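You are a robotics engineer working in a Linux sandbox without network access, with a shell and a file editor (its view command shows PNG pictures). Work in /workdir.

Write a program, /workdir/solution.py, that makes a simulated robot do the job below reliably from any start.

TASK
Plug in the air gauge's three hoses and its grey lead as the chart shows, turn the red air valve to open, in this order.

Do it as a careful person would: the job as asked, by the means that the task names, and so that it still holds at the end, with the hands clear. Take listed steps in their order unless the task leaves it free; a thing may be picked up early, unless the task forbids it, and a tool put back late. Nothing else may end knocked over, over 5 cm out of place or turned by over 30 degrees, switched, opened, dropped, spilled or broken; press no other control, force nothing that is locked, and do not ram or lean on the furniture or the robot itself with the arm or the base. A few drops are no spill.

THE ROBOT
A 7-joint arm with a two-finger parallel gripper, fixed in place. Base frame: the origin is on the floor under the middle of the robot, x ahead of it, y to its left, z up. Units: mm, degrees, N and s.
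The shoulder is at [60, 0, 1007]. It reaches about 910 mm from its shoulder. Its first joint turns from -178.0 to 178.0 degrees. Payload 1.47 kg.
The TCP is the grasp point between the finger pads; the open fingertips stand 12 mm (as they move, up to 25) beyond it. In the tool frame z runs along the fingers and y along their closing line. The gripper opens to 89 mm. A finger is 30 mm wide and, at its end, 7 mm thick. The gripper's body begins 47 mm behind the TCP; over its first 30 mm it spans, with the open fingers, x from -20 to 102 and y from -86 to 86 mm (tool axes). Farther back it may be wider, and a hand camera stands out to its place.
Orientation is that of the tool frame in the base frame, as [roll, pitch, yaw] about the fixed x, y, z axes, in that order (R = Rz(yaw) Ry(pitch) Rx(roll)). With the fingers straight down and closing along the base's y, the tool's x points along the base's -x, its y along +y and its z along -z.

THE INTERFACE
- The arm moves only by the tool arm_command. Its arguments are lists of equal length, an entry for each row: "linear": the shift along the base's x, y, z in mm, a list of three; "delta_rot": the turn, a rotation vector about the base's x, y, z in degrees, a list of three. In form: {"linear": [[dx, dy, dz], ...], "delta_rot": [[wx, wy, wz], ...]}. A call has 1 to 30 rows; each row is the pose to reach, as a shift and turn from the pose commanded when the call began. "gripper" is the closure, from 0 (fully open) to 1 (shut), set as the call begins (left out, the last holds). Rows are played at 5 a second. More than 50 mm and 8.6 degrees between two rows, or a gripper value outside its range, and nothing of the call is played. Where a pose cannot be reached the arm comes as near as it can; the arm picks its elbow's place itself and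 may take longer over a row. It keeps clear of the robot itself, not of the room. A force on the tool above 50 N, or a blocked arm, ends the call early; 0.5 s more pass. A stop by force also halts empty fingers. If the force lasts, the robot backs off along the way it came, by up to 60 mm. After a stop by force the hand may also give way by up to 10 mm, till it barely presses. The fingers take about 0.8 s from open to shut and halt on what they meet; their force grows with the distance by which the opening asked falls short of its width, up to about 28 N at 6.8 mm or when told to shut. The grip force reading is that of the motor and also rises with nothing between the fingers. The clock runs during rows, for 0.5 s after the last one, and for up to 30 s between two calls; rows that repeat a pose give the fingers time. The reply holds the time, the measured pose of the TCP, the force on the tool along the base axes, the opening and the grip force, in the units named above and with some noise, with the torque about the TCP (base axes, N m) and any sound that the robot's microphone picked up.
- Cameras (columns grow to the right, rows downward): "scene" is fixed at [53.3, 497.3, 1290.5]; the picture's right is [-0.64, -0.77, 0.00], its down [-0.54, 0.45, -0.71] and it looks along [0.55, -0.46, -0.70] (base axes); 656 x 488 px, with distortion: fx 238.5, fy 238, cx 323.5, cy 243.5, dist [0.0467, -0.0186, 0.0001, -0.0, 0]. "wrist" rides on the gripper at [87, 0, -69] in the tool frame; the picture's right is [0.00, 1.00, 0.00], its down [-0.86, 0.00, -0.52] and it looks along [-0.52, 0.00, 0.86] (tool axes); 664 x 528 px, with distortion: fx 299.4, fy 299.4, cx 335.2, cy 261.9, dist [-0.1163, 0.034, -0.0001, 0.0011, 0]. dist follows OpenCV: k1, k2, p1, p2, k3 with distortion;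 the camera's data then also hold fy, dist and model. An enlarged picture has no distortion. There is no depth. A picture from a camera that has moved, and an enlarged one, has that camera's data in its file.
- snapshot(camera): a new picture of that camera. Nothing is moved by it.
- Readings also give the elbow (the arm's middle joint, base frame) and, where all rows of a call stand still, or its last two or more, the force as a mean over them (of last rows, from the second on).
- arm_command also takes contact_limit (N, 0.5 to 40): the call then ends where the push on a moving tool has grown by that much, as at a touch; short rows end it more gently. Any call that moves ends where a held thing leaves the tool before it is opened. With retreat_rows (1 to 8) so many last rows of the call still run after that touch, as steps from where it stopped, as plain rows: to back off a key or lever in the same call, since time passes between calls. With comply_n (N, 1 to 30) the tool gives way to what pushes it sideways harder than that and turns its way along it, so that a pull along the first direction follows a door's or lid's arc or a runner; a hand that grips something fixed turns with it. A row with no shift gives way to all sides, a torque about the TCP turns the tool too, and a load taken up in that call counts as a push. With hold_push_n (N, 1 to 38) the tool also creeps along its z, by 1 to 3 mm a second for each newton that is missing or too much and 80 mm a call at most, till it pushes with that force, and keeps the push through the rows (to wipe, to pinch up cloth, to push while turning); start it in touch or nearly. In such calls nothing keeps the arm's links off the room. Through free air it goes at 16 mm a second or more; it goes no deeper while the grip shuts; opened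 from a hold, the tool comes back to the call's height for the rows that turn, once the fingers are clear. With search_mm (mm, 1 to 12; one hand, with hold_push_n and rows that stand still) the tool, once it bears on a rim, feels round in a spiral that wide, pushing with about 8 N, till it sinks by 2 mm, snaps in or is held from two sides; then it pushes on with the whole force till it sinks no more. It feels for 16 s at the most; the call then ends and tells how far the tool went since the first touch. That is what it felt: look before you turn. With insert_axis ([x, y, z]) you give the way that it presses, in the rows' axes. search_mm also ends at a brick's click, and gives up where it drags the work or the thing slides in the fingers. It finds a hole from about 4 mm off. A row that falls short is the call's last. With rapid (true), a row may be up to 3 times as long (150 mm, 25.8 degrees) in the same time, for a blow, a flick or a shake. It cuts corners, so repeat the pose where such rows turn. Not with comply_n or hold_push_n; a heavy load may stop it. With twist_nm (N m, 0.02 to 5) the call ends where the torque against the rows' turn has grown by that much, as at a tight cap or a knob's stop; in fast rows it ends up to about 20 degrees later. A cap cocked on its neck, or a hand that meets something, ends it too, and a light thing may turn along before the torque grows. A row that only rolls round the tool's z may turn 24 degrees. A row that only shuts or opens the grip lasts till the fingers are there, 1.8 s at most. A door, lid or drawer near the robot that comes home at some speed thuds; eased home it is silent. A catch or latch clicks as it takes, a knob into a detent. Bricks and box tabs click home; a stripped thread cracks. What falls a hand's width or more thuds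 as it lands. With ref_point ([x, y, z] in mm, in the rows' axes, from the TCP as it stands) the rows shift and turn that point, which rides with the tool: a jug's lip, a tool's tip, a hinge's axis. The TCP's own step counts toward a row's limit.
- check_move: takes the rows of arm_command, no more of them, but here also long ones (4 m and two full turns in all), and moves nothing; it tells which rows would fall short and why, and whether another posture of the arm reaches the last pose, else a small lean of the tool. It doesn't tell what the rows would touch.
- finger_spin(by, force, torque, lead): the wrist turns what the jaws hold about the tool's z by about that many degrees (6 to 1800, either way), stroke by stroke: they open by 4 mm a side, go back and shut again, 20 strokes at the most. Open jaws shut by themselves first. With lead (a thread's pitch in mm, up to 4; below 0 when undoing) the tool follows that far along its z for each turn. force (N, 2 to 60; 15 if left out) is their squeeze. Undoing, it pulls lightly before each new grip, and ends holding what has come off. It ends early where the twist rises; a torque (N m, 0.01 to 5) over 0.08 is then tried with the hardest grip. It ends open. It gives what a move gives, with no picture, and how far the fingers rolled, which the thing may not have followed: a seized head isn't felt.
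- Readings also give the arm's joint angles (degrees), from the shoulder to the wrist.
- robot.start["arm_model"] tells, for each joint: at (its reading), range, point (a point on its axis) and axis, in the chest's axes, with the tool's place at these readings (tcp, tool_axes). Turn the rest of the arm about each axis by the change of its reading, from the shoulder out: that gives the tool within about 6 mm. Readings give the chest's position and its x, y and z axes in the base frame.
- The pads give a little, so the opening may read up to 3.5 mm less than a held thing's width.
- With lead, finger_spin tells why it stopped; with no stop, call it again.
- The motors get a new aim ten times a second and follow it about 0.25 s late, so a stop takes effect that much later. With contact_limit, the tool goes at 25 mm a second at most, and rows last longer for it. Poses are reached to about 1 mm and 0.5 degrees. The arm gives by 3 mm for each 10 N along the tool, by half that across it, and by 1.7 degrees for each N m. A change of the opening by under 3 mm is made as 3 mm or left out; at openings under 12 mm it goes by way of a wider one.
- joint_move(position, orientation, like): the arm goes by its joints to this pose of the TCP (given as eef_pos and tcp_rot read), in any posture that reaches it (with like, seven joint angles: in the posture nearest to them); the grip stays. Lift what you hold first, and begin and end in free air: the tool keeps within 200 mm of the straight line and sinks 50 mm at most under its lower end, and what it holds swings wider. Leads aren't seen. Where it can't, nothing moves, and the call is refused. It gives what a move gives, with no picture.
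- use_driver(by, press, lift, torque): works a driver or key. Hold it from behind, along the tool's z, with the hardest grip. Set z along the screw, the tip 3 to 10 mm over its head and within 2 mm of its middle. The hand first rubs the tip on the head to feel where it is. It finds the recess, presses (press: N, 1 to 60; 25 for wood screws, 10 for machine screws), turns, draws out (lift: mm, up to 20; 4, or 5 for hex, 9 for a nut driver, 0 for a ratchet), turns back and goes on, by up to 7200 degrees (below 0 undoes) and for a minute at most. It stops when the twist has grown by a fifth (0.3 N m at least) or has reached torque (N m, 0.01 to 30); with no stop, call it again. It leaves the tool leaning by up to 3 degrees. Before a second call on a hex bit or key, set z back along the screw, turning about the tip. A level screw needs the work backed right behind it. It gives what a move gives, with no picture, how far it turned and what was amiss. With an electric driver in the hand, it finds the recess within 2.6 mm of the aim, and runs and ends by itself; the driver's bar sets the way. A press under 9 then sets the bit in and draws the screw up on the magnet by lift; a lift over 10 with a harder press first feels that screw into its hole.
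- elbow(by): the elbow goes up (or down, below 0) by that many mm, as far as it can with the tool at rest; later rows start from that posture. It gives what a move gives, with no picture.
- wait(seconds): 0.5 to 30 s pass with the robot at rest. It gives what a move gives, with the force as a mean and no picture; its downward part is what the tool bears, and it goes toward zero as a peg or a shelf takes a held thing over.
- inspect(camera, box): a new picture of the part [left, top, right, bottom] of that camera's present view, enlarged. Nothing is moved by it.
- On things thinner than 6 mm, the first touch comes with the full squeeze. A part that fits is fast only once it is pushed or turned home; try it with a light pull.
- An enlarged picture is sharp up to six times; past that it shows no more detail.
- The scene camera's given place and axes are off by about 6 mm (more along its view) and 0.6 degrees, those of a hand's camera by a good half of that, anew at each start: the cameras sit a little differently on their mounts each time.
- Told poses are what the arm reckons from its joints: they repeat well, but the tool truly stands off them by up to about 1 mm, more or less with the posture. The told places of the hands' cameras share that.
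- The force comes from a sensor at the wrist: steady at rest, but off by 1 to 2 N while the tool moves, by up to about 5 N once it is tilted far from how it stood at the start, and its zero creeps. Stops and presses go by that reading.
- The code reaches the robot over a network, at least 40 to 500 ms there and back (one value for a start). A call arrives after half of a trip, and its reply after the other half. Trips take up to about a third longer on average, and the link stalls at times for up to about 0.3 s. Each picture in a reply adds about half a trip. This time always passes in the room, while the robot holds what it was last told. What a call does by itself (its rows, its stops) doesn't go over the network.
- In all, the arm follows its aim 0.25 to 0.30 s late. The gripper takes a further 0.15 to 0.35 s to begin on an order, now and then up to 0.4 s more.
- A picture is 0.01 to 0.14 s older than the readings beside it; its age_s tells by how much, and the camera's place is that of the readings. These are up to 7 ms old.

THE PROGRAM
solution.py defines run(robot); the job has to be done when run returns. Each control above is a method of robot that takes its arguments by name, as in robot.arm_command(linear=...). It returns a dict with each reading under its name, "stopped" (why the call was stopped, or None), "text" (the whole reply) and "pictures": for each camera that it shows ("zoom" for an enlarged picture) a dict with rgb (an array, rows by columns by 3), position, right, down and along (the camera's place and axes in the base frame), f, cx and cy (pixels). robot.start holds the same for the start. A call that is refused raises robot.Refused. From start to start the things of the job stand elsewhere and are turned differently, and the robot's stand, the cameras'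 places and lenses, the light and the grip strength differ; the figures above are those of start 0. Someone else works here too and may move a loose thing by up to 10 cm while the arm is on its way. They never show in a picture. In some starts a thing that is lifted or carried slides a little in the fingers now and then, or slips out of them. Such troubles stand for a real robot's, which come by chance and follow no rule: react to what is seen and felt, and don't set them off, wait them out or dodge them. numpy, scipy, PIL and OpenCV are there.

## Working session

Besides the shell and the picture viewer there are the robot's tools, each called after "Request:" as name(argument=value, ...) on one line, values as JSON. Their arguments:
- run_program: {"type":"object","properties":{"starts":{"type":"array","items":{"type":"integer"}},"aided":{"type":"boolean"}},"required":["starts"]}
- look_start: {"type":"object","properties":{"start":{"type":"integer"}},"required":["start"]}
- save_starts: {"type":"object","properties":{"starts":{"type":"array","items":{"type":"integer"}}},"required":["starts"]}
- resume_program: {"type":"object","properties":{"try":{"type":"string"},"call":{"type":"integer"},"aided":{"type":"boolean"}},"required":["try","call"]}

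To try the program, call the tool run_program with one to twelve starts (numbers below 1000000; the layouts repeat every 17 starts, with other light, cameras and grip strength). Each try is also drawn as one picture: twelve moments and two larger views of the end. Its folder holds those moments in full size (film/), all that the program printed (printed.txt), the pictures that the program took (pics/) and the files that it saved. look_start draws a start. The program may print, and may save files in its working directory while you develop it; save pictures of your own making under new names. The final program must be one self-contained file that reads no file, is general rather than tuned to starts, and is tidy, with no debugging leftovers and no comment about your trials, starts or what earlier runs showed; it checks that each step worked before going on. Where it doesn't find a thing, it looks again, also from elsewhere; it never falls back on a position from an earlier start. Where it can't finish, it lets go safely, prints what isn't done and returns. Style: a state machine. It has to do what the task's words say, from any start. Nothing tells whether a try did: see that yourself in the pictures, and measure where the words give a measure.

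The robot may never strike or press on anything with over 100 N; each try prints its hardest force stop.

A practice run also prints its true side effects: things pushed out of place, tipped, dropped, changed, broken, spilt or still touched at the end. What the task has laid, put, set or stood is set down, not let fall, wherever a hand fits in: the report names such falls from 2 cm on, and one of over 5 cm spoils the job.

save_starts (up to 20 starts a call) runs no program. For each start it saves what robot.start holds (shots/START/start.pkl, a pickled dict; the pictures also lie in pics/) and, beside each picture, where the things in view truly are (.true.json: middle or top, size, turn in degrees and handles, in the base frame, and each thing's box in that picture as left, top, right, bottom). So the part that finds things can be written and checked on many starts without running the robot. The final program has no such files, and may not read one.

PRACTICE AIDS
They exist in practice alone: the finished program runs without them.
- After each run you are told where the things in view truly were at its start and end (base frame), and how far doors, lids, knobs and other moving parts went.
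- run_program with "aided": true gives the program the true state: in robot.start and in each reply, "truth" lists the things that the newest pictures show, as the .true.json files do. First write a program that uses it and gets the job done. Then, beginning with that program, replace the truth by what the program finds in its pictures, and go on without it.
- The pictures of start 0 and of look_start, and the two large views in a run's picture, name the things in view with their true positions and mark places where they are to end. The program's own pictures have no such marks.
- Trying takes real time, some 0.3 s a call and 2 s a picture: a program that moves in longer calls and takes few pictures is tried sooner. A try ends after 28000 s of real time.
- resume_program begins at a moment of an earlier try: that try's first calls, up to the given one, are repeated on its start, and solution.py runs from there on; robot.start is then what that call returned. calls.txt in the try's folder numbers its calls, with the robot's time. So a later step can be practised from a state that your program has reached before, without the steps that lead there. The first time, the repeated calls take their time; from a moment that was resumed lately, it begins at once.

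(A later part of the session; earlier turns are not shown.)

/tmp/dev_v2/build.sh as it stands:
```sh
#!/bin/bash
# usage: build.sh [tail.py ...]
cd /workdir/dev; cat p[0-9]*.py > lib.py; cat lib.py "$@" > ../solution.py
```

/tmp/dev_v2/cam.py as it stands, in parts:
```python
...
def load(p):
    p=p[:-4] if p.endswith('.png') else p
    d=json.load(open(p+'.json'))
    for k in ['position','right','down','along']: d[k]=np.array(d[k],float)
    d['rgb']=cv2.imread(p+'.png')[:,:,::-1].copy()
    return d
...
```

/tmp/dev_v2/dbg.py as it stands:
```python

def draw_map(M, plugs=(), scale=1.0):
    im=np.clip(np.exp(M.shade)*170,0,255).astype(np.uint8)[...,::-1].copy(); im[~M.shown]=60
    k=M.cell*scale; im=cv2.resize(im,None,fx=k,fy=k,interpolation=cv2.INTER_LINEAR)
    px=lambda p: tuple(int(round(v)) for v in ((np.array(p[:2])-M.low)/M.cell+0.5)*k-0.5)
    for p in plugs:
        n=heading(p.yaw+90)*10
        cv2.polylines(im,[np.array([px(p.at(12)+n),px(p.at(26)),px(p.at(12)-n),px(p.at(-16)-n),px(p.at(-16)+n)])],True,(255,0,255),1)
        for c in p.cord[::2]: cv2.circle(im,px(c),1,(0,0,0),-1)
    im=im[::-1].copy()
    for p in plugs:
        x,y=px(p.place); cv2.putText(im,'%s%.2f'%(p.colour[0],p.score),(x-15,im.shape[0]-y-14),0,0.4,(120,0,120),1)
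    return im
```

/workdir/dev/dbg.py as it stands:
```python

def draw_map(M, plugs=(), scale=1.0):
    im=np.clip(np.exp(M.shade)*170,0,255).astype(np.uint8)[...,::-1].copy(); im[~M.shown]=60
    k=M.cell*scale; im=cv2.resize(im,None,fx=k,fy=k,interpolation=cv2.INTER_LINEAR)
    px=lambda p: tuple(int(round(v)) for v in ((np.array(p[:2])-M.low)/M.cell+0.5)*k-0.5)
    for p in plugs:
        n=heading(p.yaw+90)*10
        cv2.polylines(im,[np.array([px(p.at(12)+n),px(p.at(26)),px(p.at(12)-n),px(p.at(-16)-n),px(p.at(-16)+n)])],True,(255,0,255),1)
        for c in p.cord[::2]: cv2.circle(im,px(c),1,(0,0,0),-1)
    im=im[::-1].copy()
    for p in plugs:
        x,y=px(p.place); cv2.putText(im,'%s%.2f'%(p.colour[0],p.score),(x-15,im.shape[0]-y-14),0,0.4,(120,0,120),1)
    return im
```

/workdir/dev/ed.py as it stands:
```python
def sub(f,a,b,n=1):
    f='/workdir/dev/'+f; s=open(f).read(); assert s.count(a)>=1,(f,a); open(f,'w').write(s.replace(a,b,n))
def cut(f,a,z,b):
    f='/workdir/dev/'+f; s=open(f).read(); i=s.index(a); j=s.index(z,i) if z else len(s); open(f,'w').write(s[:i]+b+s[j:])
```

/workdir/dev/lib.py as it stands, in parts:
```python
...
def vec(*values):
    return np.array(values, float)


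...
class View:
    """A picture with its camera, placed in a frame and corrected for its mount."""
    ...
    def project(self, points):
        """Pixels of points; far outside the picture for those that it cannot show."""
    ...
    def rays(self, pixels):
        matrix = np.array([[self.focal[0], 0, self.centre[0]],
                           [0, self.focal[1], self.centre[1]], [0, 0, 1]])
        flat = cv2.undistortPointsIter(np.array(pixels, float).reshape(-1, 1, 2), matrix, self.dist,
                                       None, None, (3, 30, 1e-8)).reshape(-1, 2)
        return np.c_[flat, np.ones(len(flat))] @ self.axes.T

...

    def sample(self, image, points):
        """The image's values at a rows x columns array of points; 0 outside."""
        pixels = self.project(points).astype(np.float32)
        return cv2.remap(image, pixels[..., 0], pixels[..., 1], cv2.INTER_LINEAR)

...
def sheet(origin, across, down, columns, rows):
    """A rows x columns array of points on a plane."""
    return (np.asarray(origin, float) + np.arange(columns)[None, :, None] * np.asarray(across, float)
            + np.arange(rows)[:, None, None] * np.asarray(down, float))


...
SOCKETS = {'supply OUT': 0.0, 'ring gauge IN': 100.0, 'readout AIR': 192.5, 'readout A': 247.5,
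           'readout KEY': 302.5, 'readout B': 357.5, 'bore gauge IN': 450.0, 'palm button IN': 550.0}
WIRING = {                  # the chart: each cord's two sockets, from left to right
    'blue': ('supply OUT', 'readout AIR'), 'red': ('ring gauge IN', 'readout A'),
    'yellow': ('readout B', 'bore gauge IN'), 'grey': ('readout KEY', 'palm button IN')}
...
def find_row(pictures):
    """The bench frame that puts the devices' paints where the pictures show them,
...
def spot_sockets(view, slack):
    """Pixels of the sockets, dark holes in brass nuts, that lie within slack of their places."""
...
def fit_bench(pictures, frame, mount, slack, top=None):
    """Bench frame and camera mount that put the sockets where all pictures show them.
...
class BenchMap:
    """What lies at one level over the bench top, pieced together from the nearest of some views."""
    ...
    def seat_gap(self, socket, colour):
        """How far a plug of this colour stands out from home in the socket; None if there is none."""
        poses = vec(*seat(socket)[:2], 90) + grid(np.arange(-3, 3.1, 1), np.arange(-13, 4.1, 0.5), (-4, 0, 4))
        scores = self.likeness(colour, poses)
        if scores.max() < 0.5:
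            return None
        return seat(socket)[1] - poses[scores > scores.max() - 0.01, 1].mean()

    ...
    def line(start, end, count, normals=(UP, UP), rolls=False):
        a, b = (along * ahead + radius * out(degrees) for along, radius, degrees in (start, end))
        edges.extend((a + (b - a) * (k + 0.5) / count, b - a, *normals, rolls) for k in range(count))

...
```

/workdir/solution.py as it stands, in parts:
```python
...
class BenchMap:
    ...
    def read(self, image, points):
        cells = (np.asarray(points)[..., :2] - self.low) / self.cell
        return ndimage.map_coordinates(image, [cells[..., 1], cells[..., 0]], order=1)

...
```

```bash
cd /workdir && grep -n 'rays\|on_plane\|\.shows(\|def shows' dev/p*.py dev/dbg.py dev/x_full.py | cut -c1-140; grep -n 'self\.\w* = ' dev/p7_job.py | head -20; python3 - <<'E'
import re,ast
s=open('/workdir/solution.py').read(); t=ast.parse(s)
# methods never accessed as attributes / called
for c in [n for n in t.body if isinstance(n,ast.ClassDef)]:
    for f in c.body:
        if isinstance(f,ast.FunctionDef) and not f.name.startswith('__') and not re.search(r'\.'+f.name+r'\b',s): print('unused',c.name,f.name)
# unused args / locals
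for f in [n for n in ast.walk(t) if isinstance(n,ast.FunctionDef)]:
    loads={n.id for n in ast.walk(f) if isinstance(n,ast.Name) and isinstance(n.ctx,ast.Load)}
    st={n.id for n in ast.walk(f) if isinstance(n,ast.Name) and isinstance(n.ctx,ast.Store)}|{a.arg for a in f.args.args}
    u=st-loads-{'_','self'}
    if u: print(f.name,u)
attrs={n.attr for n in ast.walk(t) if isinstance(n,ast.Attribute) and isinstance(n.ctx,ast.Store)}-{n.attr for n in ast.walk(t) if isinstance(n,ast.Attribute) and isinstance(n.ctx,ast.Load)}
print(attrs)
E
```

```text
dev/p1_geom.py:110:    def rays(self, pixels):
dev/p1_geom.py:117:    def on_plane(self, pixels, axis, level):
dev/p1_geom.py:118:        rays = self.rays(pixels)
dev/p1_geom.py:119:        return self.place + rays * ((level - self.place[axis]) / rays[:, axis])[:, None]
dev/p1_geom.py:121:    def shows(self, points, border=0):
30:        self.middle, self.angles = middle, angles
40:        self.arm = Arm(robot)
41:        self.overviews = list(robot.start['pictures'].values())
42:        self.survey_pictures = []
43:        self.surveyed = self.touched = self.valve_open = False
44:        self.socket_error = np.zeros(3)     # where seated plugs were felt to be, from where the pictures put them
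45:        self.bench = None
46:        self.gaps = {}                      # socket with a plug in it: how far that stands out from home
47:        self.loose = {}                     # empty socket: the plug that is meant for it
48:        self.tries = collections.Counter()  # by the kind of chore and its socket
49:        self.bad_holds = []
50:        self.plug = self.socket = self.grasp = self.hold = self.lever = None
51:        self.searches = self.rounds = self.troubles = self.misses = self.valve_turns = 0
78:        arm.frame, self.overviews = Frame(), []
117:        arm.frame, arm.mount, self.surveyed = frame, mount, True
134:        self.gaps = {socket: gap for socket, gap in gaps.items() if gap is not None}
135:        self.bench = BenchMap(views, (-380, -300), (920, 110), 1.25, self.gaps)
136:        self.loose = {}
173:        self.touched = True
260:        self.misses = 0
unused View on_plane
unused View shows
set()
```

```bash
cd /workdir && python3 - <<'E'
import sys; sys.path.insert(0,'dev')
from ed import cut
cut('p1_geom.py','    def rays(self, pixels):','    def sample(self','')
E
dev/build.sh && cmp solution.py dev/lib.py && python3 -c "import solution; print(len(open('solution.py').readlines()))" && grep -n -i 'open(\|pickle\|truth\|imwrite\|debug\|trial \|TODO' solution.py; grep -n '#' solution.py | grep -v -- '-----' | cut -c1-150; cp solution.py backup/final_038.py; python3 -c "print([(s,s%17) for s in range(408,425)])"
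```

```text
1622
148:WIRING = {                  # the chart: each cord's two sockets, from left to right
153:VALVE_OPEN = 135.0          # bearing of the lever when it points to OPEN
154:BOXES = np.array([          # x from, x to, y from, y to, top
158:MARKS = {                   # points on the devices' tops, by their colour
317:PLUG_AXIS = 7.35        # height of a lying plug's axis
318:PLUG_WIDTHS = 13.0, 18.3    # as the gripper may read them
319:PIN_TIP, BODY_FRONT, BODY_BACK, BOOT_BACK = 26.0, 12.0, -16.0, -26.0    # from the plug's middle
603:FINGERTIP = vec(0, 0, 25)       # tool frame, with the fingers nearly shut
973:# In this order no plug has to be carried past a socket that another cord hangs from.
977:LANE = -85.0            # y at which a carried plug clears those that are plugged in
978:HAUL_IN = 160.0         # how far from the bench's edge a hanging cord is brought
980:PAST_THE_RIM = 4.5      # depth from which a pin is surely in its hole
1007:        self.socket_error = np.zeros(3)     # where seated plugs were felt to be, from where the pictures put them
1009:        self.gaps = {}                      # socket with a plug in it: how far that stands out from home
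1010:        self.loose = {}                     # empty socket: the plug that is meant for it
1011:        self.tries = collections.Counter()  # by the kind of chore and its socket
[(408, 0), (409, 1), (410, 2), (411, 3), (412, 4), (413, 5), (414, 6), (415, 7), (416, 8), (417, 9), (418, 10), (419, 11), (420, 12), (421, 13), (422, 14), (423, 15), (424, 16)]
```

Request:
run_program(starts=[408,409,410,411,412,413,414,415,418,420,421,422])

```text
start 408: the program ran to its end; ended at 740 s after 449 calls; force stops 0; side effects: none; picture: runs/038_start408/film.png
truly, at the start (base frame, mm): blue hose middle [295.0, 239.0, 743.0]; blue hose plug middle [105.0, 375.0, 747.0], turned 54.0 degrees; blue hose plug middle [485.0, 102.0, 747.0], turned 54.0 degrees; red hose middle [492.0, 210.0, 743.0]; red hose plug middle [320.0, 369.0, 747.0], turned 47.0 degrees; red hose plug middle [663.0, 51.0, 747.0], turned 47.0 degrees; yellow hose middle [607.0, -53.0, 743.0]; yellow hose plug middle [431.0, 101.0, 747.0], turned 49.0 degrees; yellow hose plug middle [783.0, -207.0, 747.0], turned 49.0 degrees; grey lead middle [562.0, 106.0, 743.0]; grey lead plug middle [398.0, 273.0, 747.0], turned 44.0 degrees; grey lead plug middle [726.0, -61.0, 747.0], turned 44.0 degrees; red air valve middle [450.0, 486.0, 825.0], turned to 0.0 degrees (shut 0.0, open 90.0)
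truly, at the end (base frame, mm): blue hose middle [358.0, 260.0, 760.0]; blue hose plug middle [373.0, 409.0, 780.0], turned -45.0 degrees; blue hose plug middle [509.0, 272.0, 780.0], turned 135.0 degrees; red hose middle [412.0, 203.0, 759.0]; red hose plug middle [444.0, 337.0, 780.0], turned -45.0 degrees; red hose plug middle [548.0, 234.0, 780.0], turned 135.0 degrees; yellow hose middle [565.0, 44.0, 760.0]; yellow hose plug middle [626.0, 156.0, 780.0], turned -46.0 degrees; yellow hose plug middle [691.0, 90.0, 780.0], turned 135.0 degrees; grey lead middle [596.0, 34.0, 759.0]; grey lead plug middle [587.0, 195.0, 780.0], turned -45.0 degrees; grey lead plug middle [762.0, 20.0, 780.0], turned 135.0 degrees; red air valve middle [451.0, 485.0, 825.0], turned to 90.0 degrees (shut 0.0, open 90.0)
truly, parts that move: red air valve turns from 0 (shut) to 90 (open) degrees: 0 at the start, 0 to 90 on the way, 90 at the end
take_aim: the plug has left the fingers
all is plugged in and the air is on

start 409: the program ran to its end; ended at 726 s after 461 calls; force stops 0; side effects: none; picture: runs/038_start409/film.png
truly, at the start (base frame, mm): blue hose middle [370.0, -171.0, 743.0]; blue hose plug middle [359.0, 63.0, 747.0], turned 3.0 degrees; blue hose plug middle [381.0, -405.0, 747.0], turned 3.0 degrees; red hose middle [424.0, -129.0, 743.0]; red hose plug middle [397.0, 104.0, 747.0], turned 6.0 degrees; red hose plug middle [449.0, -362.0, 747.0], turned 6.0 degrees; yellow hose middle [319.0, -400.0, 743.0]; yellow hose plug middle [309.0, -166.0, 747.0], turned 2.0 degrees; yellow hose plug middle [329.0, -634.0, 747.0], turned 2.0 degrees; grey lead middle [443.0, -470.0, 745.0]; grey lead plug middle [460.0, -238.0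, 748.0], turned -12.0 degrees; grey lead plug middle [446.0, -704.0, 747.0], turned 1.0 degrees; red air valve middle [612.0, 26.0, 825.0], turned to 0.0 degrees (shut 0.0, open 90.0)
truly, at the end (base frame, mm): blue hose middle [387.0, -69.0, 761.0]; blue hose plug middle [503.0, 25.0, 780.0], turned -90.0 degrees; blue hose plug middle [503.0, -167.0, 780.0], turned 90.0 degrees; red hose middle [385.0, -147.0, 760.0]; red hose plug middle [503.0, -75.0, 780.0], turned -91.0 degrees; red hose plug middle [503.0, -222.0, 780.0], turned 90.0 degrees; yellow hose middle [381.0, -369.0, 760.0]; yellow hose plug middle [503.0, -332.0, 780.0], turned -90.0 degrees; yellow hose plug middle [503.0, -425.0, 780.0], turned 90.0 degrees; grey lead middle [395.0, -400.0, 759.0]; grey lead plug middle [503.0, -277.0, 780.0], turned -90.0 degrees; grey lead plug middle [503.0, -525.0, 780.0], turned 90.0 degrees; red air valve middle [612.0, 24.0, 825.0], turned to 90.0 degrees (shut 0.0, open 90.0)
truly, parts that move: red air valve turns from 0 (shut) to 90 (open) degrees: 0 at the start, 0 to 90 on the way, 90 at the end
all is plugged in and the air is on

start 410: the program ran to its end; ended at 806 s after 530 calls; force stops 0; side effects: none; picture: runs/038_start410/film.png
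truly, at the start (base frame, mm): blue hose middle [359.0, -95.0, 743.0]; blue hose plug middle [364.0, 139.0, 747.0], turned -1.0 degrees; blue hose plug middle [355.0, -329.0, 747.0], turned -1.0 degrees; red hose middle [436.0, -99.0, 743.0]; red hose plug middle [445.0, 135.0, 747.0], turned -2.0 degrees; red hose plug middle [425.0, -333.0, 747.0], turned -2.0 degrees; yellow hose middle [304.0, -325.0, 743.0]; yellow hose plug middle [280.0, -92.0, 747.0], turned 6.0 degrees; yellow hose plug middle [327.0, -558.0, 747.0], turned 6.0 degrees; grey lead middle [376.0, -438.0, 743.0]; grey lead plug middle [391.0, -204.0, 747.0], turned -4.0 degrees; grey lead plug middle [361.0, -671.0, 747.0], turned -4.0 degrees; red air valve middle [612.0, 26.0, 825.0], turned to 0.0 degrees (shut 0.0, open 90.0)
truly, at the end (base frame, mm): blue hose middle [386.0, -70.0, 760.0]; blue hose plug middle [503.0, 25.0, 780.0], turned -90.0 degrees; blue hose plug middle [503.0, -167.0, 780.0], turned 90.0 degrees; red hose middle [383.0, -150.0, 758.0]; red hose plug middle [503.0, -75.0, 780.0], turned -90.0 degrees; red hose plug middle [503.0, -222.0, 780.0], turned 91.0 degrees; yellow hose middle [381.0, -368.0, 761.0]; yellow hose plug middle [503.0, -332.0, 780.0], turned -91.0 degrees; yellow hose plug middle [503.0, -425.0, 780.0], turned 91.0 degrees; grey lead middle [395.0, -399.0, 759.0]; grey lead plug middle [503.0, -277.0, 780.0], turned -90.0 degrees; grey lead plug middle [503.0, -525.0, 780.0], turned 90.0 degrees; red air valve middle [612.0, 24.0, 825.0], turned to 90.0 degrees (shut 0.0, open 90.0)
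truly, parts that move: red air valve turns from 0 (shut) to 90 (open) degrees: 0 at the start, 0 to 90 on the way, 90 at the end
take_aim: the plug has left the fingers
all is plugged in and the air is on

start 411: the program ran to its end; ended at 787 s after 474 calls; force stops 0; side effects: none; picture: runs/038_start411/film.png
truly, at the start (base frame, mm): blue hose middle [441.0, 168.0, 743.0]; blue hose plug middle [271.0, 328.0, 747.0], turned 47.0 degrees; blue hose plug middle [611.0, 7.0, 747.0], turned 47.0 degrees; red hose middle [405.0, 329.0, 743.0]; red hose plug middle [219.0, 470.0, 747.0], turned 53.0 degrees; red hose plug middle [591.0, 187.0, 747.0], turned 53.0 degrees; yellow hose middle [572.0, -52.0, 743.0]; yellow hose plug middle [417.0, 123.0, 747.0], turned 42.0 degrees; yellow hose plug middle [728.0, -227.0, 747.0], turned 42.0 degrees; grey lead middle [689.0, 23.0, 743.0]; grey lead plug middle [495.0, 153.0, 747.0], turned 56.0 degrees; grey lead plug middle [884.0, -107.0, 747.0], turned 56.0 degrees; red air valve middle [450.0, 486.0, 825.0], turned to 0.0 degrees (shut 0.0, open 90.0)
truly, at the end (base frame, mm): blue hose middle [357.0, 260.0, 760.0]; blue hose plug middle [373.0, 409.0, 780.0], turned -45.0 degrees; blue hose plug middle [509.0, 273.0, 780.0], turned 135.0 degrees; red hose middle [412.0, 204.0, 759.0]; red hose plug middle [444.0, 338.0, 780.0], turned -45.0 degrees; red hose plug middle [548.0, 234.0, 780.0], turned 135.0 degrees; yellow hose middle [565.0, 44.0, 761.0]; yellow hose plug middle [626.0, 156.0, 780.0], turned -45.0 degrees; yellow hose plug middle [692.0, 90.0, 780.0], turned 135.0 degrees; grey lead middle [597.0, 32.0, 759.0]; grey lead plug middle [587.0, 195.0, 780.0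], turned -45.0 degrees; grey lead plug middle [762.0, 20.0, 780.0], turned 135.0 degrees; red air valve middle [451.0, 485.0, 825.0], turned to 90.0 degrees (shut 0.0, open 90.0)
truly, parts that move: red air valve turns from 0 (shut) to 90 (open) degrees: 0 at the start, 0 to 90 on the way, 90 at the end
all is plugged in and the air is on

start 412: the program ran to its end; ended at 699 s after 453 calls; force stops 0; side effects: none; picture: runs/038_start412/film.png
truly, at the start (base frame, mm): blue hose middle [98.0, 338.0, 743.0]; blue hose plug middle [-134.0, 308.0, 747.0], turned 97.0 degrees; blue hose plug middle [330.0, 368.0, 747.0], turned 97.0 degrees; red hose middle [220.0, 450.0, 743.0]; red hose plug middle [-14.0, 455.0, 747.0], turned 89.0 degrees; red hose plug middle [454.0, 444.0, 747.0], turned 89.0 degrees; yellow hose middle [386.0, 392.0, 743.0]; yellow hose plug middle [153.0, 399.0, 747.0], turned 84.0 degrees; yellow hose plug middle [618.0, 385.0, 747.0], turned 83.0 degrees; grey lead middle [495.0, 389.0, 745.0]; grey lead plug middle [280.0, 470.0, 748.0], turned 58.0 degrees; grey lead plug middle [726.0, 367.0, 747.0], turned 92.0 degrees; red air valve middle [24.0, 612.0, 825.0], turned to 0.0 degrees (shut 0.0, open 90.0)
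truly, at the end (base frame, mm): blue hose middle [119.0, 387.0, 760.0]; blue hose plug middle [25.0, 503.0, 780.0], turned 0.0 degrees; blue hose plug middle [218.0, 503.0, 780.0], turned -180.0 degrees; red hose middle [197.0, 385.0, 759.0]; red hose plug middle [125.0, 503.0, 780.0], turned 0.0 degrees; red hose plug middle [273.0, 503.0, 780.0], turned -180.0 degrees; yellow hose middle [419.0, 381.0, 760.0]; yellow hose plug middle [383.0, 503.0, 780.0], turned 0.0 degrees; yellow hose plug middle [475.0, 503.0, 780.0], turned -180.0 degrees; grey lead middle [450.0, 393.0, 761.0]; grey lead plug middle [328.0, 502.0, 780.0], turned -1.0 degrees; grey lead plug middle [575.0, 503.0, 780.0], turned 180.0 degrees; red air valve middle [26.0, 612.0, 825.0], turned to 90.0 degrees (shut 0.0, open 90.0)
truly, parts that move: red air valve turns from 0 (shut) to 90 (open) degrees: 0 at the start, 0 to 90 on the way, 90 at the end
shift: the hold is out of reach
all is plugged in and the air is on

start 413: the program ran to its end; ended at 2740 s after 1523 calls; force stops 0; side effects: none; picture: runs/038_start413/film.png
truly, at the start (base frame, mm): blue hose middle [355.0, 249.0, 743.0]; blue hose plug middle [168.0, 390.0, 747.0], turned 52.0 degrees; blue hose plug middle [547.0, 114.0, 747.0], turned 53.0 degrees; red hose middle [410.0, 340.0, 743.0]; red hose plug middle [234.0, 494.0, 747.0], turned 49.0 degrees; red hose plug middle [585.0, 185.0, 747.0], turned 49.0 degrees; yellow hose middle [557.0, 81.0, 743.0]; yellow hose plug middle [432.0, 279.0, 747.0], turned 32.0 degrees; yellow hose plug middle [682.0, -117.0, 747.0], turned 32.0 degrees; grey lead middle [644.0, 34.0, 743.0]; grey lead plug middle [495.0, 214.0, 747.0],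 turned 40.0 degrees; grey lead plug middle [794.0, -146.0, 747.0], turned 40.0 degrees; red air valve middle [485.0, 522.0, 825.0], turned to 0.0 degrees (shut 0.0, open 90.0)
truly, at the end (base frame, mm): blue hose middle [393.0, 295.0, 760.0]; blue hose plug middle [409.0, 444.0, 780.0], turned -44.0 degrees; blue hose plug middle [545.0, 308.0, 780.0], turned 135.0 degrees; red hose middle [449.0, 236.0, 758.0]; red hose plug middle [479.0, 373.0, 779.0], turned -46.0 degrees; red hose plug middle [584.0, 269.0, 780.0], turned 135.0 degrees; yellow hose middle [596.0, 89.0, 760.0]; yellow hose plug middle [661.0, 191.0, 780.0], turned -45.0 degrees; yellow hose plug middle [727.0, 126.0, 780.0], turned 135.0 degrees; grey lead middle [635.0, 66.0, 759.0]; grey lead plug middle [623.0, 230.0, 780.0], turned -45.0 degrees; grey lead plug middle [797.0, 55.0, 780.0], turned 134.0 degrees; red air valve middle [485.0, 522.0, 825.0], turned to 0.0 degrees (shut 0.0, open 90.0)
truly, parts that move: red air valve turns from 0 (shut) to 90 (open) degrees: 0 at the start, 0 to 0 on the way, 0 at the end
touch_bench: the bench top is not where the pictures put it
not done: no plug is home in palm button IN
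not done: the air valve is not open

start 414: the program ran to its end; ended at 821 s after 495 calls; force stops 0; side effects: none; picture: runs/038_start414/film.png
truly, at the start (base frame, mm): blue hose middle [216.0, 534.0, 743.0]; blue hose plug middle [-17.0, 531.0, 747.0], turned 89.0 degrees; blue hose plug middle [450.0, 552.0, 747.0], turned 97.0 degrees; red hose middle [78.0, 480.0, 743.0]; red hose plug middle [-156.0, 462.0, 747.0], turned 94.0 degrees; red hose plug middle [311.0, 497.0, 747.0], turned 94.0 degrees; yellow hose middle [533.0, 396.0, 743.0]; yellow hose plug middle [299.0, 386.0, 747.0], turned 92.0 degrees; yellow hose plug middle [767.0, 406.0, 747.0], turned 92.0 degrees; grey lead middle [452.0, 511.0, 743.0]; grey lead plug middle [223.0, 461.0, 747.0], turned 102.0 degrees; grey lead plug middle [681.0, 560.0, 747.0], turned 102.0 degrees; red air valve middle [24.0, 662.0, 825.0], turned to 0.0 degrees (shut 0.0, open 90.0)
truly, at the end (base frame, mm): blue hose middle [120.0, 437.0, 760.0]; blue hose plug middle [25.0, 553.0, 780.0], turned 0.0 degrees; blue hose plug middle [218.0, 553.0, 780.0], turned -180.0 degrees; red hose middle [198.0, 434.0, 760.0]; red hose plug middle [125.0, 553.0, 780.0], turned -1.0 degrees; red hose plug middle [273.0, 553.0, 780.0], turned -180.0 degrees; yellow hose middle [452.0, 442.0, 761.0]; yellow hose plug middle [383.0, 553.0, 780.0], turned -1.0 degrees; yellow hose plug middle [475.0, 553.0, 780.0], turned -180.0 degrees; grey lead middle [450.0, 442.0, 760.0]; grey lead plug middle [328.0, 553.0, 780.0], turned 0.0 degrees; grey lead plug middle [575.0, 553.0, 780.0], turned -180.0 degrees; red air valve middle [26.0, 662.0, 825.0], turned to 90.0 degrees (shut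 0.0, open 90.0)
truly, parts that move: red air valve turns from 0 (shut) to 90 (open) degrees: 0 at the start, 0 to 90 on the way, 90 at the end
all is plugged in and the air is on

start 415: the program ran to its end; ended at 791 s after 424 calls; force stops 0; side effects: none; picture: runs/038_start415/film.png
truly, at the start (base frame, mm): blue hose middle [432.0, 176.0, 743.0]; blue hose plug middle [265.0, 340.0, 747.0], turned 46.0 degrees; blue hose plug middle [599.0, 12.0, 747.0], turned 46.0 degrees; red hose middle [429.0, 314.0, 743.0]; red hose plug middle [268.0, 484.0, 747.0], turned 43.0 degrees; red hose plug middle [589.0, 143.0, 747.0], turned 43.0 degrees; yellow hose middle [605.0, -77.0, 743.0]; yellow hose plug middle [428.0, 76.0, 747.0], turned 49.0 degrees; yellow hose plug middle [782.0, -230.0, 747.0], turned 49.0 degrees; grey lead middle [671.0, 61.0, 743.0]; grey lead plug middle [466.0, 172.0, 747.0], turned 61.0 degrees; grey lead plug middle [877.0, -51.0, 747.0], turned 61.0 degrees; red air valve middle [450.0, 486.0, 825.0], turned to 0.0 degrees (shut 0.0, open 90.0)
truly, at the end (base frame, mm): blue hose middle [357.0, 260.0, 761.0]; blue hose plug middle [373.0, 409.0, 780.0], turned -45.0 degrees; blue hose plug middle [509.0, 272.0, 780.0], turned 135.0 degrees; red hose middle [412.0, 204.0, 759.0]; red hose plug middle [444.0, 338.0, 780.0], turned -46.0 degrees; red hose plug middle [548.0, 234.0, 780.0], turned 135.0 degrees; yellow hose middle [565.0, 44.0, 761.0]; yellow hose plug middle [626.0, 156.0, 780.0], turned -45.0 degrees; yellow hose plug middle [692.0, 90.0, 780.0], turned 136.0 degrees; grey lead middle [598.0, 32.0, 759.0]; grey lead plug middle [587.0, 194.0, 780.0], turned -45.0 degrees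; grey lead plug middle [762.0, 20.0, 780.0], turned 135.0 degrees; red air valve middle [451.0, 485.0, 825.0], turned to 90.0 degrees (shut 0.0, open 90.0)
truly, parts that move: red air valve turns from 0 (shut) to 90 (open) degrees: 0 at the start, 0 to 90 on the way, 90 at the end
all is plugged in and the air is on

start 418: the program ran to its end; ended at 1038 s after 576 calls; force stops 0; side effects: none; picture: runs/038_start418/film.png
truly, at the start (base frame, mm): blue hose middle [214.0, 365.0, 745.0]; blue hose plug middle [-19.0, 390.0, 747.0], turned 86.0 degrees; blue hose plug middle [446.0, 336.0, 747.0], turned 84.0 degrees; red hose middle [99.0, 462.0, 743.0]; red hose plug middle [-134.0, 435.0, 747.0], turned 96.0 degrees; red hose plug middle [331.0, 487.0, 747.0], turned 96.0 degrees; yellow hose middle [487.0, 380.0, 744.0]; yellow hose plug middle [271.0, 460.0, 747.0], turned 60.0 degrees; yellow hose plug middle [717.0, 342.0, 747.0], turned 85.0 degrees; grey lead middle [367.0, 387.0, 743.0]; grey lead plug middle [140.0, 337.0, 747.0], turned 98.0 degrees; grey lead plug middle [595.0, 439.0, 747.0], turned 102.0 degrees; red air valve middle [24.0, 612.0, 825.0], turned to 0.0 degrees (shut 0.0, open 90.0)
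truly, at the end (base frame, mm): blue hose middle [117.0, 386.0, 762.0]; blue hose plug middle [25.0, 503.0, 780.0], turned 0.0 degrees; blue hose plug middle [218.0, 503.0, 780.0], turned 180.0 degrees; red hose middle [201.0, 384.0, 761.0]; red hose plug middle [125.0, 503.0, 780.0], turned 0.0 degrees; red hose plug middle [273.0, 503.0, 780.0], turned -180.0 degrees; yellow hose middle [419.0, 381.0, 761.0]; yellow hose plug middle [383.0, 503.0, 780.0], turned 0.0 degrees; yellow hose plug middle [475.0, 503.0, 780.0], turned -180.0 degrees; grey lead middle [449.0, 394.0, 758.0]; grey lead plug middle [328.0, 503.0, 780.0], turned 0.0 degrees; grey lead plug middle [575.0, 503.0, 780.0], turned -179.0 degrees; red air valve middle [26.0, 612.0, 825.0], turned to 90.0 degrees (shut 0.0, open 90.0)
truly, parts that move: red air valve turns from 0 (shut) to 90 (open) degrees: 0 at the start, 0 to 90 on the way, 90 at the end
all is plugged in and the air is on

start 420: the program ran to its end; ended at 851 s after 571 calls; force stops 0; side effects: none; picture: runs/038_start420/film.png
truly, at the start (base frame, mm): blue hose middle [253.0, 416.0, 746.0]; blue hose plug middle [21.0, 446.0, 747.0], turned 88.0 degrees; blue hose plug middle [479.0, 357.0, 747.0], turned 76.0 degrees; red hose middle [110.0, 476.0, 743.0]; red hose plug middle [-123.0, 501.0, 747.0], turned 84.0 degrees; red hose plug middle [343.0, 450.0, 747.0], turned 84.0 degrees; yellow hose middle [589.0, 353.0, 743.0]; yellow hose plug middle [358.0, 318.0, 747.0], turned 99.0 degrees; yellow hose plug middle [821.0, 388.0, 747.0], turned 99.0 degrees; grey lead middle [408.0, 407.0, 743.0]; grey lead plug middle [177.0, 414.0, 747.0], turned 80.0 degrees; grey lead plug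 middle [640.0, 399.0, 747.0], turned 80.0 degrees; red air valve middle [74.0, 612.0, 825.0], turned to 0.0 degrees (shut 0.0, open 90.0)
truly, at the end (base frame, mm): blue hose middle [170.0, 386.0, 760.0]; blue hose plug middle [75.0, 503.0, 780.0], turned -1.0 degrees; blue hose plug middle [268.0, 503.0, 780.0], turned -179.0 degrees; red hose middle [250.0, 384.0, 760.0]; red hose plug middle [175.0, 502.0, 780.0], turned 0.0 degrees; red hose plug middle [323.0, 503.0, 780.0], turned -180.0 degrees; yellow hose middle [500.0, 391.0, 761.0]; yellow hose plug middle [433.0, 503.0, 780.0], turned 0.0 degrees; yellow hose plug middle [525.0, 503.0, 780.0], turned -180.0 degrees; grey lead middle [499.0, 392.0, 761.0]; grey lead plug middle [378.0, 503.0, 780.0], turned 0.0 degrees; grey lead plug middle [625.0, 503.0, 780.0], turned 180.0 degrees; red air valve middle [76.0, 612.0, 825.0], turned to 90.0 degrees (shut 0.0, open 90.0)
truly, parts that move: red air valve turns from 0 (shut) to 90 (open) degrees: 0 at the start, 0 to 90 on the way, 90 at the end
shift: the fingers came down on something
shift: the fingers came down on something
all is plugged in and the air is on

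start 421: the program ran to its end; ended at 1140 s after 672 calls; force stops 0; side effects: none; picture: runs/038_start421/film.png
truly, at the start (base frame, mm): blue hose middle [85.0, 450.0, 743.0]; blue hose plug middle [-148.0, 469.0, 747.0], turned 85.0 degrees; blue hose plug middle [319.0, 431.0, 747.0], turned 85.0 degrees; red hose middle [206.0, 528.0, 743.0]; red hose plug middle [-28.0, 528.0, 747.0], turned 90.0 degrees; red hose plug middle [440.0, 529.0, 747.0], turned 91.0 degrees; yellow hose middle [503.0, 497.0, 744.0]; yellow hose plug middle [276.0, 553.0, 748.0], turned 72.0 degrees; yellow hose plug middle [732.0, 451.0, 747.0], turned 79.0 degrees; grey lead middle [389.0, 403.0, 743.0]; grey lead plug middle [162.0, 346.0, 747.0], turned 104.0 degrees; grey lead plug middle [616.0, 458.0, 747.0], turned 104.0 degrees; red air valve middle [24.0, 662.0, 825.0], turned to 0.0 degrees (shut 0.0, open 90.0)
truly, at the end (base frame, mm): blue hose middle [119.0, 437.0, 759.0]; blue hose plug middle [25.0, 553.0, 780.0], turned 0.0 degrees; blue hose plug middle [218.0, 553.0, 780.0], turned -180.0 degrees; red hose middle [195.0, 435.0, 759.0]; red hose plug middle [125.0, 553.0, 780.0], turned 0.0 degrees; red hose plug middle [273.0, 553.0, 780.0], turned -180.0 degrees; yellow hose middle [409.0, 432.0, 762.0]; yellow hose plug middle [382.0, 553.0, 780.0], turned 0.0 degrees; yellow hose plug middle [475.0, 553.0, 780.0], turned -180.0 degrees; grey lead middle [448.0, 444.0, 762.0]; grey lead plug middle [327.0, 553.0, 780.0], turned 0.0 degrees; grey lead plug middle [575.0, 553.0, 780.0], turned -180.0 degrees; red air valve middle [26.0, 662.0, 825.0], turned to 90.0 degrees (shut 0.0, open 90.0)
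truly, parts that move: red air valve turns from 0 (shut) to 90 (open) degrees: 0 at the start, 0 to 90 on the way, 90 at the end
pick: no clear hold on the plug
take_aim: the plug has left the fingers
take_aim: the plug has left the fingers
all is plugged in and the air is on

start 422: the program ran to its end; ended at 785 s after 495 calls; force stops 0; side effects: none; picture: runs/038_start422/film.png
truly, at the start (base frame, mm): blue hose middle [187.0, 395.0, 744.0]; blue hose plug middle [-46.0, 415.0, 747.0], turned 85.0 degrees; blue hose plug middle [416.0, 355.0, 748.0], turned 71.0 degrees; red hose middle [269.0, 436.0, 743.0]; red hose plug middle [35.0, 427.0, 747.0], turned 92.0 degrees; red hose plug middle [503.0, 445.0, 747.0], turned 92.0 degrees; yellow hose middle [462.0, 303.0, 743.0]; yellow hose plug middle [228.0, 288.0, 747.0], turned 94.0 degrees; yellow hose plug middle [695.0, 319.0, 747.0], turned 94.0 degrees; grey lead middle [440.0, 376.0, 743.0]; grey lead plug middle [207.0, 388.0, 747.0], turned 86.0 degrees; grey lead plug middle [674.0, 361.0, 747.0], turned 87.0 degrees; red air valve middle [74.0, 612.0, 825.0], turned to 0.0 degrees (shut 0.0, open 90.0)
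truly, at the end (base frame, mm): blue hose middle [167.0, 387.0, 761.0]; blue hose plug middle [75.0, 503.0, 780.0], turned -2.0 degrees; blue hose plug middle [268.0, 503.0, 780.0], turned 180.0 degrees; red hose middle [249.0, 385.0, 758.0]; red hose plug middle [175.0, 503.0, 779.0], turned 0.0 degrees; red hose plug middle [323.0, 503.0, 780.0], turned -180.0 degrees; yellow hose middle [468.0, 381.0, 761.0]; yellow hose plug middle [433.0, 503.0, 780.0], turned 0.0 degrees; yellow hose plug middle [525.0, 503.0, 780.0], turned 180.0 degrees; grey lead middle [501.0, 394.0, 758.0]; grey lead plug middle [378.0, 503.0, 780.0], turned -1.0 degrees; grey lead plug middle [625.0, 503.0, 780.0], turned -179.0 degrees; red air valve middle [76.0, 612.0, 825.0], turned to 90.0 degrees (shut 0.0, open 90.0)
truly, parts that move: red air valve turns from 0 (shut) to 90 (open) degrees: 0 at the start, 0 to 90 on the way, 90 at the end
all is plugged in and the air is on
```

```bash
cd /workdir; ls runs/038_start413 runs/038_start413/pics | head -40; ls runs/038_start413/pics | tail -6; head -50 runs/038_start413/calls.txt | cut -c1-60 | paste - - - 
```

```text
runs/038_start413:
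calls.txt
film
film.png
pics
printed.txt
solution.py

runs/038_start413/pics:
000_scene.json
000_scene.png
000_wrist.json
000_wrist.png
004_wrist.json
004_wrist.png
006_wrist.json
006_wrist.png
010_wrist.json
010_wrist.png
013_wrist.json
013_wrist.png
015_wrist.json
015_wrist.png
018_wrist.json
018_wrist.png
021_wrist.json
021_wrist.png
023_wrist.json
023_wrist.png
026_wrist.json
026_wrist.png
033_wrist.json
033_wrist.png
036_wrist.json
036_wrist.png
038_wrist.json
038_wrist.png
048_wrist.json
048_wrist.png
050_wrist.json
986_wrist.json
986_wrist.png
988_wrist.json
988_wrist.png
990_wrist.json
990_wrist.png
1 4.9 s joint_move	2 7.3 s arm_command	3 7.7 s snapshot
4 10.6 s arm_command	5 11.0 s snapshot	6 13.3 s joint_move
7 17.5 s arm_command	8 17.9 s snapshot	9 22.4 s arm_command
10 22.8 s snapshot	11 27.4 s arm_command	12 27.8 s snapshot
13 31.4 s arm_command	14 31.8 s snapshot	15 36.3 s arm_command
16 36.7 s snapshot	17 39.5 s arm_command	18 39.9 s snapshot
19 43.8 s arm_command	20 44.2 s snapshot	21 49.9 s arm_command
22 51.1 s elbow	23 55.4 s joint_move	24 57.7 s arm_command
25 58.1 s snapshot	26 61.2 s arm_command	27 61.6 s snapshot
28 64.6 s arm_command	29 65.0 s snapshot	30 70.1 s arm_command
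31 71.7 s arm_command	32 75.3 s arm_command	33 76.6 s arm_command
34 79.0 s arm_command	35 80.9 s arm_command	36 81.3 s snapshot
37 84.3 s arm_command	38 84.7 s snapshot	39 87.6 s arm_command
40 88.0 s snapshot	41 91.7 s arm_command	42 93.3 s arm_command
43 97.0 s arm_command	44 102.2 s arm_command	45 102.7 s snapshot
46 103.3 s check_move	47 105.0 s arm_command	48 106.6 s arm_command
49 110.0 s arm_command	50 112.3 s arm_command	
```

View /workdir/runs/038_start413/film.png

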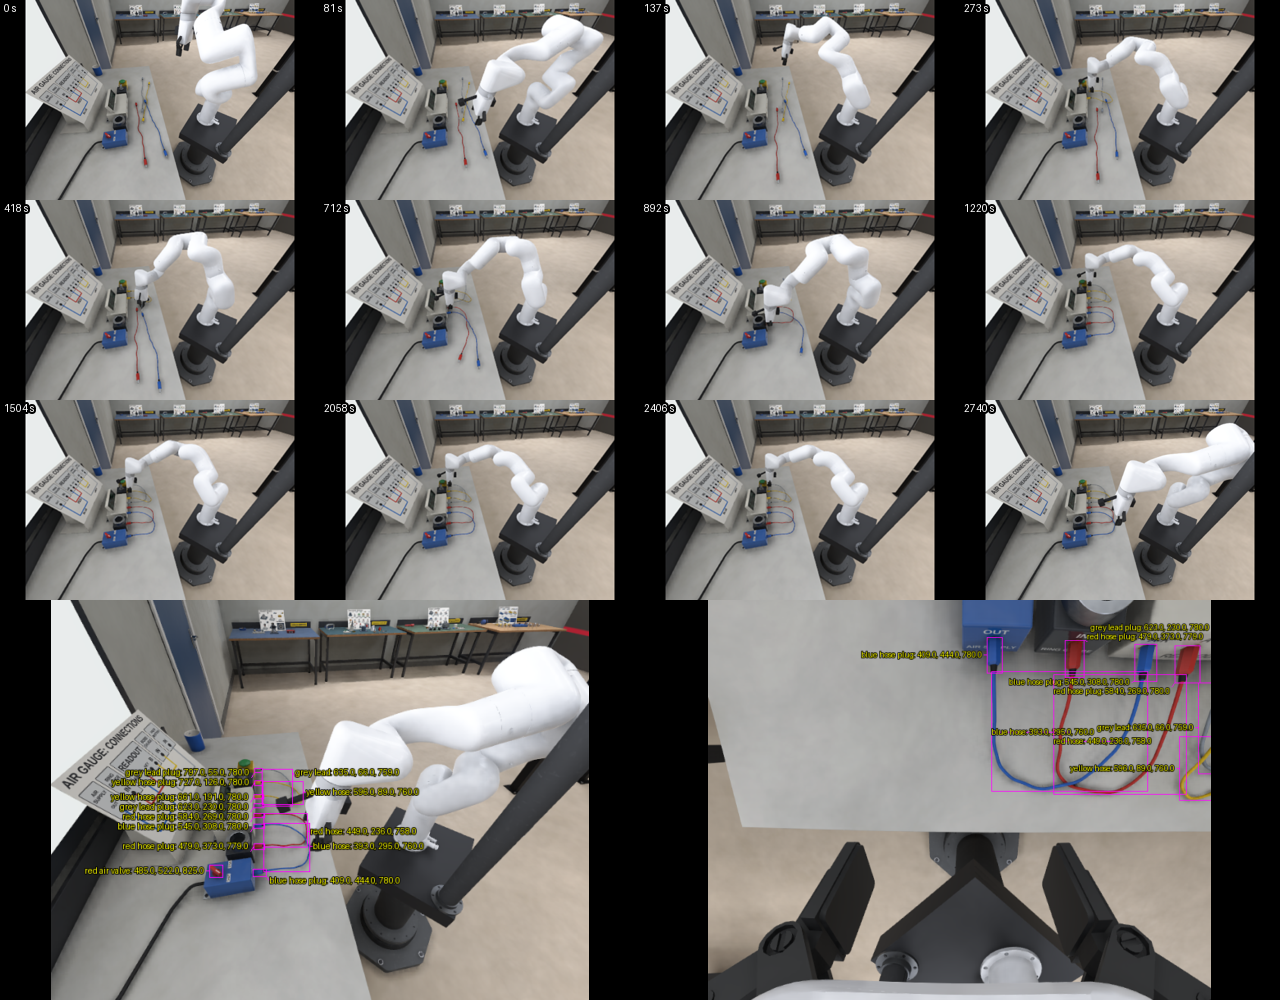

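```bash
cd /workdir && cat dev/cam.py | head -20; cat runs/038_start413/pics/010_wrist.json; python3 -c "
import json; print(json.load(open('dev/frames.json'))['5'])"; ls runs/038_start413/pics/*.png | sed 's/.*\///' | sort -n | tr '\n' ' ' | cut -c1-300; ls runs/038_start413/pics/*.png | sed 's/.*\///' | sort -n | tail -8; grep -h -A0 'frame \[' runs/034_*/log.txt runs/037_*/log.txt
```

```text
import json,cv2,numpy as np
def load(p):
    p=p[:-4] if p.endswith('.png') else p
    d=json.load(open(p+'.json'))
    for k in ['position','right','down','along']: d[k]=np.array(d[k],float)
    d['rgb']=cv2.imread(p+'.png')[:,:,::-1].copy()
    return d
def K(d): return np.array([[d['f'],0,d['cx']],[0,d.get('fy',d['f']),d['cy']],[0,0,1.]])
def Rm(d): return np.array([d['right'],d['down'],d['along']])
def ray(d,uv):
    uv=np.array(uv,float).reshape(-1,1,2)
    n=cv2.undistortPointsIter(uv,K(d),np.array(d.get('dist',[0]*5),float),None,None,(3,50,1e-9)).reshape(-1,2)
    r=np.c_[n,np.ones(len(n))]@Rm(d); return r/np.linalg.norm(r,axis=1)[:,None]
def proj(d,P):
    c=(np.array(P,float).reshape(-1,3)-d['position'])@Rm(d).T
    return cv2.projectPoints(c,np.zeros(3),np.zeros(3),K(d),np.array(d.get('dist',[0]*5),float))[0].reshape(-1,2)
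def onplane(d,uv,ax,v):
    r=ray(d,uv); t=(v-d['position'][ax])/r[:,ax]; return d['position']+r*t[:,None]
def tri(obs):
    A=np.zeros((3,3));b=np.zeros(3)
{"position": [346.6, 325.3, 950.1], "right": [0.6762, 0.668, 0.311], "down": [0.6583, -0.7372, 0.1521], "along": [0.3309, 0.1019, -0.9382], "f": 299.4, "cx": 335.2, "cy": 261.9, "fy": 299.4, "dist": [-0.1163, 0.034, -0.0001, 0.0011, 0], "model": "radial", "age_s": 0.05}[45, [417.19, 452.55]]
000_scene.png 000_wrist.png 004_wrist.png 006_wrist.png 010_wrist.png 013_wrist.png 015_wrist.png 018_wrist.png 021_wrist.png 023_wrist.png 026_wrist.png 033_wrist.png 036_wrist.png 038_wrist.png 048_wrist.png 050_wrist.png 053_wrist.png 060_wrist.png 076_wrist.png 079_wrist.png 081_wrist.png 084_wr
1529_wrist.png
1531_wrist.png
1562_wrist.png
1564_wrist.png
1566_wrist.png
1594_wrist.png
1596_wrist.png
1598_wrist.png
   frame [26.7 514.5 740.4] -0.07 [0.18 -5.34 9.10 0.03 -0.14 0.32]
--
   frame [514.3 26.8 740.4] -89.95 [-3.19 3.80 1.36 -0.09 -0.10 -0.09]
--
   frame [74.1 515.7 740.6] -0.19 [-2.10 1.71 4.63 0.19 0.12 0.33]
--
   frame [23.6 564.3 740.1] 0.09 [-1.77 3.47 -3.66 -0.06 -0.25 -0.15]
--
   frame [75.4 513.0 740.3] -0.1 [0.52 -2.28 -3.82 -0.33 0.25 0.00]
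--
   frame [513.3 25.3 740.2] -89.94 [3.16 0.30 -6.14 0.19 -0.05 -0.04]
--
   frame [25.8 512.9 740.2] -0.02 [-1.48 1.51 1.79 -0.04 -0.10 0.10]
--
   frame [417.5 451.2 740.5] -45.14 [4.01 1.47 4.40 0.02 -0.01 0.04]
--
   frame [26.4 564.8 740.3] -0.06 [-0.20 3.30 -1.64 0.43 -0.04 0.25]
--
   frame [383.1 417.4 740.4] -45.11 [1.83 -0.26 0.83 0.18 -0.18 -0.01]
--
   frame [26.7 564.4 740.7] 0.01 [1.04 4.23 -5.45 0.12 0.05 0.08]
--
   frame [415.4 452.0 739.9] -45.02 [-0.27 -3.50 5.00 0.01 0.08 -0.06]
--
   frame [382.9 417.9 740.1] -44.97 [1.20 0.25 2.47 -0.09 0.29 0.04]
--
   frame [513.5 26.4 740.1] -90.03 [2.19 1.36 -1.83 -0.14 -0.19 0.03]
--
   frame [514.4 24.8 740.1] -89.82 [0.61 2.59 -0.27 0.08 -0.07 0.14]
--
   frame [381.4 417.7 740.1] -45.08 [0.01 2.21 -4.64 -0.22 0.52 -0.22]
--
   frame [414.8 451.9 739.8] -44.95 [0.18 -2.07 -2.89 0.20 0.03 0.16]
--
   frame [384.2 416.3 740.3] -45.2 [3.20 -2.62 5.41 0.01 -0.27 0.05]
--
   frame [76.2 513.1 740.1] -0.13 [0.83 1.22 5.23 -0.50 -0.13 -0.29]
--
   frame [24.3 564.5 740.2] -0.02 [1.94 1.56 -0.17 -0.28 -0.22 0.02]
--
   frame [515.8 24.1 740.7] -90.01 [0.86 -0.23 -0.98 0.17 -0.36 0.03]
--
   frame [73.6 514.5 740.0] -0.02 [4.72 3.99 -0.80 -0.12 0.29 0.14]
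--
   frame [74.9 513.0 740.2] -0.05 [-0.37 1.78 6.33 0.06 0.06 0.16]
--
   frame [514.4 23.4 740.1] -89.94 [0.96 -1.89 -0.18 -0.48 -0.16 -0.16]
```

```bash
cd /workdir && cat > dev/t_413.py <<'E'
import sys; sys.path.insert(0,'dev')
from lib import *
from cam import load
np.set_printoptions(precision=2,suppress=True)
d='runs/038_start413/pics/'
L=lambda n: load(d+'%03d_wrist'%n)
frame,q=find_row([L(4),L(6)]); print(frame.origin,frame.yaw,q)
S=[L(n) for n in (10,13,15,18,21,23,26)]
mount=np.zeros(6)
for slack in (30,6):
    print([sorted(SOCKETS[k] for k in spot_sockets(View(p,frame,mount),slack)) for p in S])
    frame,mount,n=fit_bench(S,frame,mount,slack); print(frame.origin,frame.yaw,mount,n)
f2,m2,n=fit_bench(S,frame,mount,6,740.2); print(f2.origin,f2.yaw,m2,n)
for p in S:
    v=View(p,f2,m2); s=spot_sockets(v,6); print({SOCKETS[k]:np.round(v.project(vec(SOCKETS[k],0,40))-px,1).tolist() for k,px in s.items()})
ims=[]
for ns in ((1594,1596,1598),(1562,1564,1566)):
    views=[View(L(n),f2,m2) for n in ns]
    fr=BenchMap(views,(-60,-200),(610,0),1.0,level=40)
    print({s:fr.seat_gap(s,c) for c,pair in WIRING.items() for s in pair})
    plane=sheet((480,30,40),(0.25,0,0),(0,-0.25,0),560,400)
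    v=min(views,key=lambda v:abs(v.place[0]-550)); im=v.sample(v.rgb,plane).copy()
    for y in (0,-28,-38): cv2.line(im,(250,int((30-y)*4)),(310,int((30-y)*4)),(0,255,0),1)
    ims.append(im[:,:,::-1])
    g=np.dstack([fr.paints['grey'],fr.paints['boot'],fr.shown*0.3])[::-1][:100,540:]; ims.append(cv2.resize(np.uint8(g*255),(560,400),interpolation=0))
cv2.imwrite('/tmp/m.png',np.vstack([np.hstack(ims[:2]),np.hstack(ims[2:])]))
E
python3 dev/t_413.py
```

```text
[417.42 453.9  735.62] -45.17869681859963 0.9894171
[[192.5, 247.5], [0.0, 100.0, 192.5, 247.5], [100.0, 192.5], [302.5, 450.0, 550.0], [302.5, 357.5, 450.0, 550.0], [192.5, 247.5, 302.5, 357.5, 450.0], [302.5, 357.5, 450.0]]
[414.91 450.21 744.78] -44.699078162214505 [ 1.77  0.69 -1.08 -0.03  0.04 -0.43] 22
[[0.0, 192.5, 247.5], [0.0, 100.0, 192.5, 247.5], [100.0, 192.5], [302.5, 450.0, 550.0], [302.5, 357.5, 450.0, 550.0], [192.5, 247.5, 302.5, 357.5, 450.0], [302.5, 357.5, 450.0]]
[415.06 450.17 743.73] -44.64480159556082 [ 1.57  0.27 -0.14 -0.06  0.11 -0.41] 23
[415.45 450.52 740.41] -44.53154827717791 [ 1.2  -0.86  2.96 -0.13  0.21 -0.43] 21
{0.0: [-0.3, -0.3], 192.5: [0.0, 0.3], 247.5: [0.1, 0.1]}
{0.0: [-2.3, -0.3], 100.0: [-0.5, -1.0], 192.5: [1.3, -1.3], 247.5: [1.9, -1.2]}
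{100.0: [1.4, -0.5], 192.5: [0.6, -1.0]}
{302.5: [0.1, -0.5], 450.0: [-0.6, 0.7], 550.0: [-1.4, 1.5]}
{302.5: [0.3, -0.4], 357.5: [0.4, -0.2], 450.0: [0.0, 0.2], 550.0: [-1.4, 0.3]}
{192.5: [0.4, 0.9], 247.5: [0.3, 1.0], 302.5: [0.4, 1.0], 357.5: [-0.0, 1.2], 450.0: [-1.1, 1.2]}
{302.5: [0.2, 0.2], 357.5: [-0.0, -0.1], 450.0: [-0.4, -1.0]}
{'supply OUT': np.float64(-0.5), 'readout AIR': np.float64(1.0), 'ring gauge IN': np.float64(0.0), 'readout A': np.float64(1.5), 'readout B': np.float64(1.0), 'bore gauge IN': np.float64(4.399999999999999), 'readout KEY': np.float64(2.0), 'palm button IN': np.float64(5.210526315789473)}
{'supply OUT': np.float64(-0.25), 'readout AIR': np.float64(0.75), 'ring gauge IN': np.float64(-0.05555555555555536), 'readout A': np.float64(1.0), 'readout B': np.float64(1.25), 'bore gauge IN': np.float64(4.0), 'readout KEY': np.float64(2.0), 'palm button IN': np.float64(5.5)}
```

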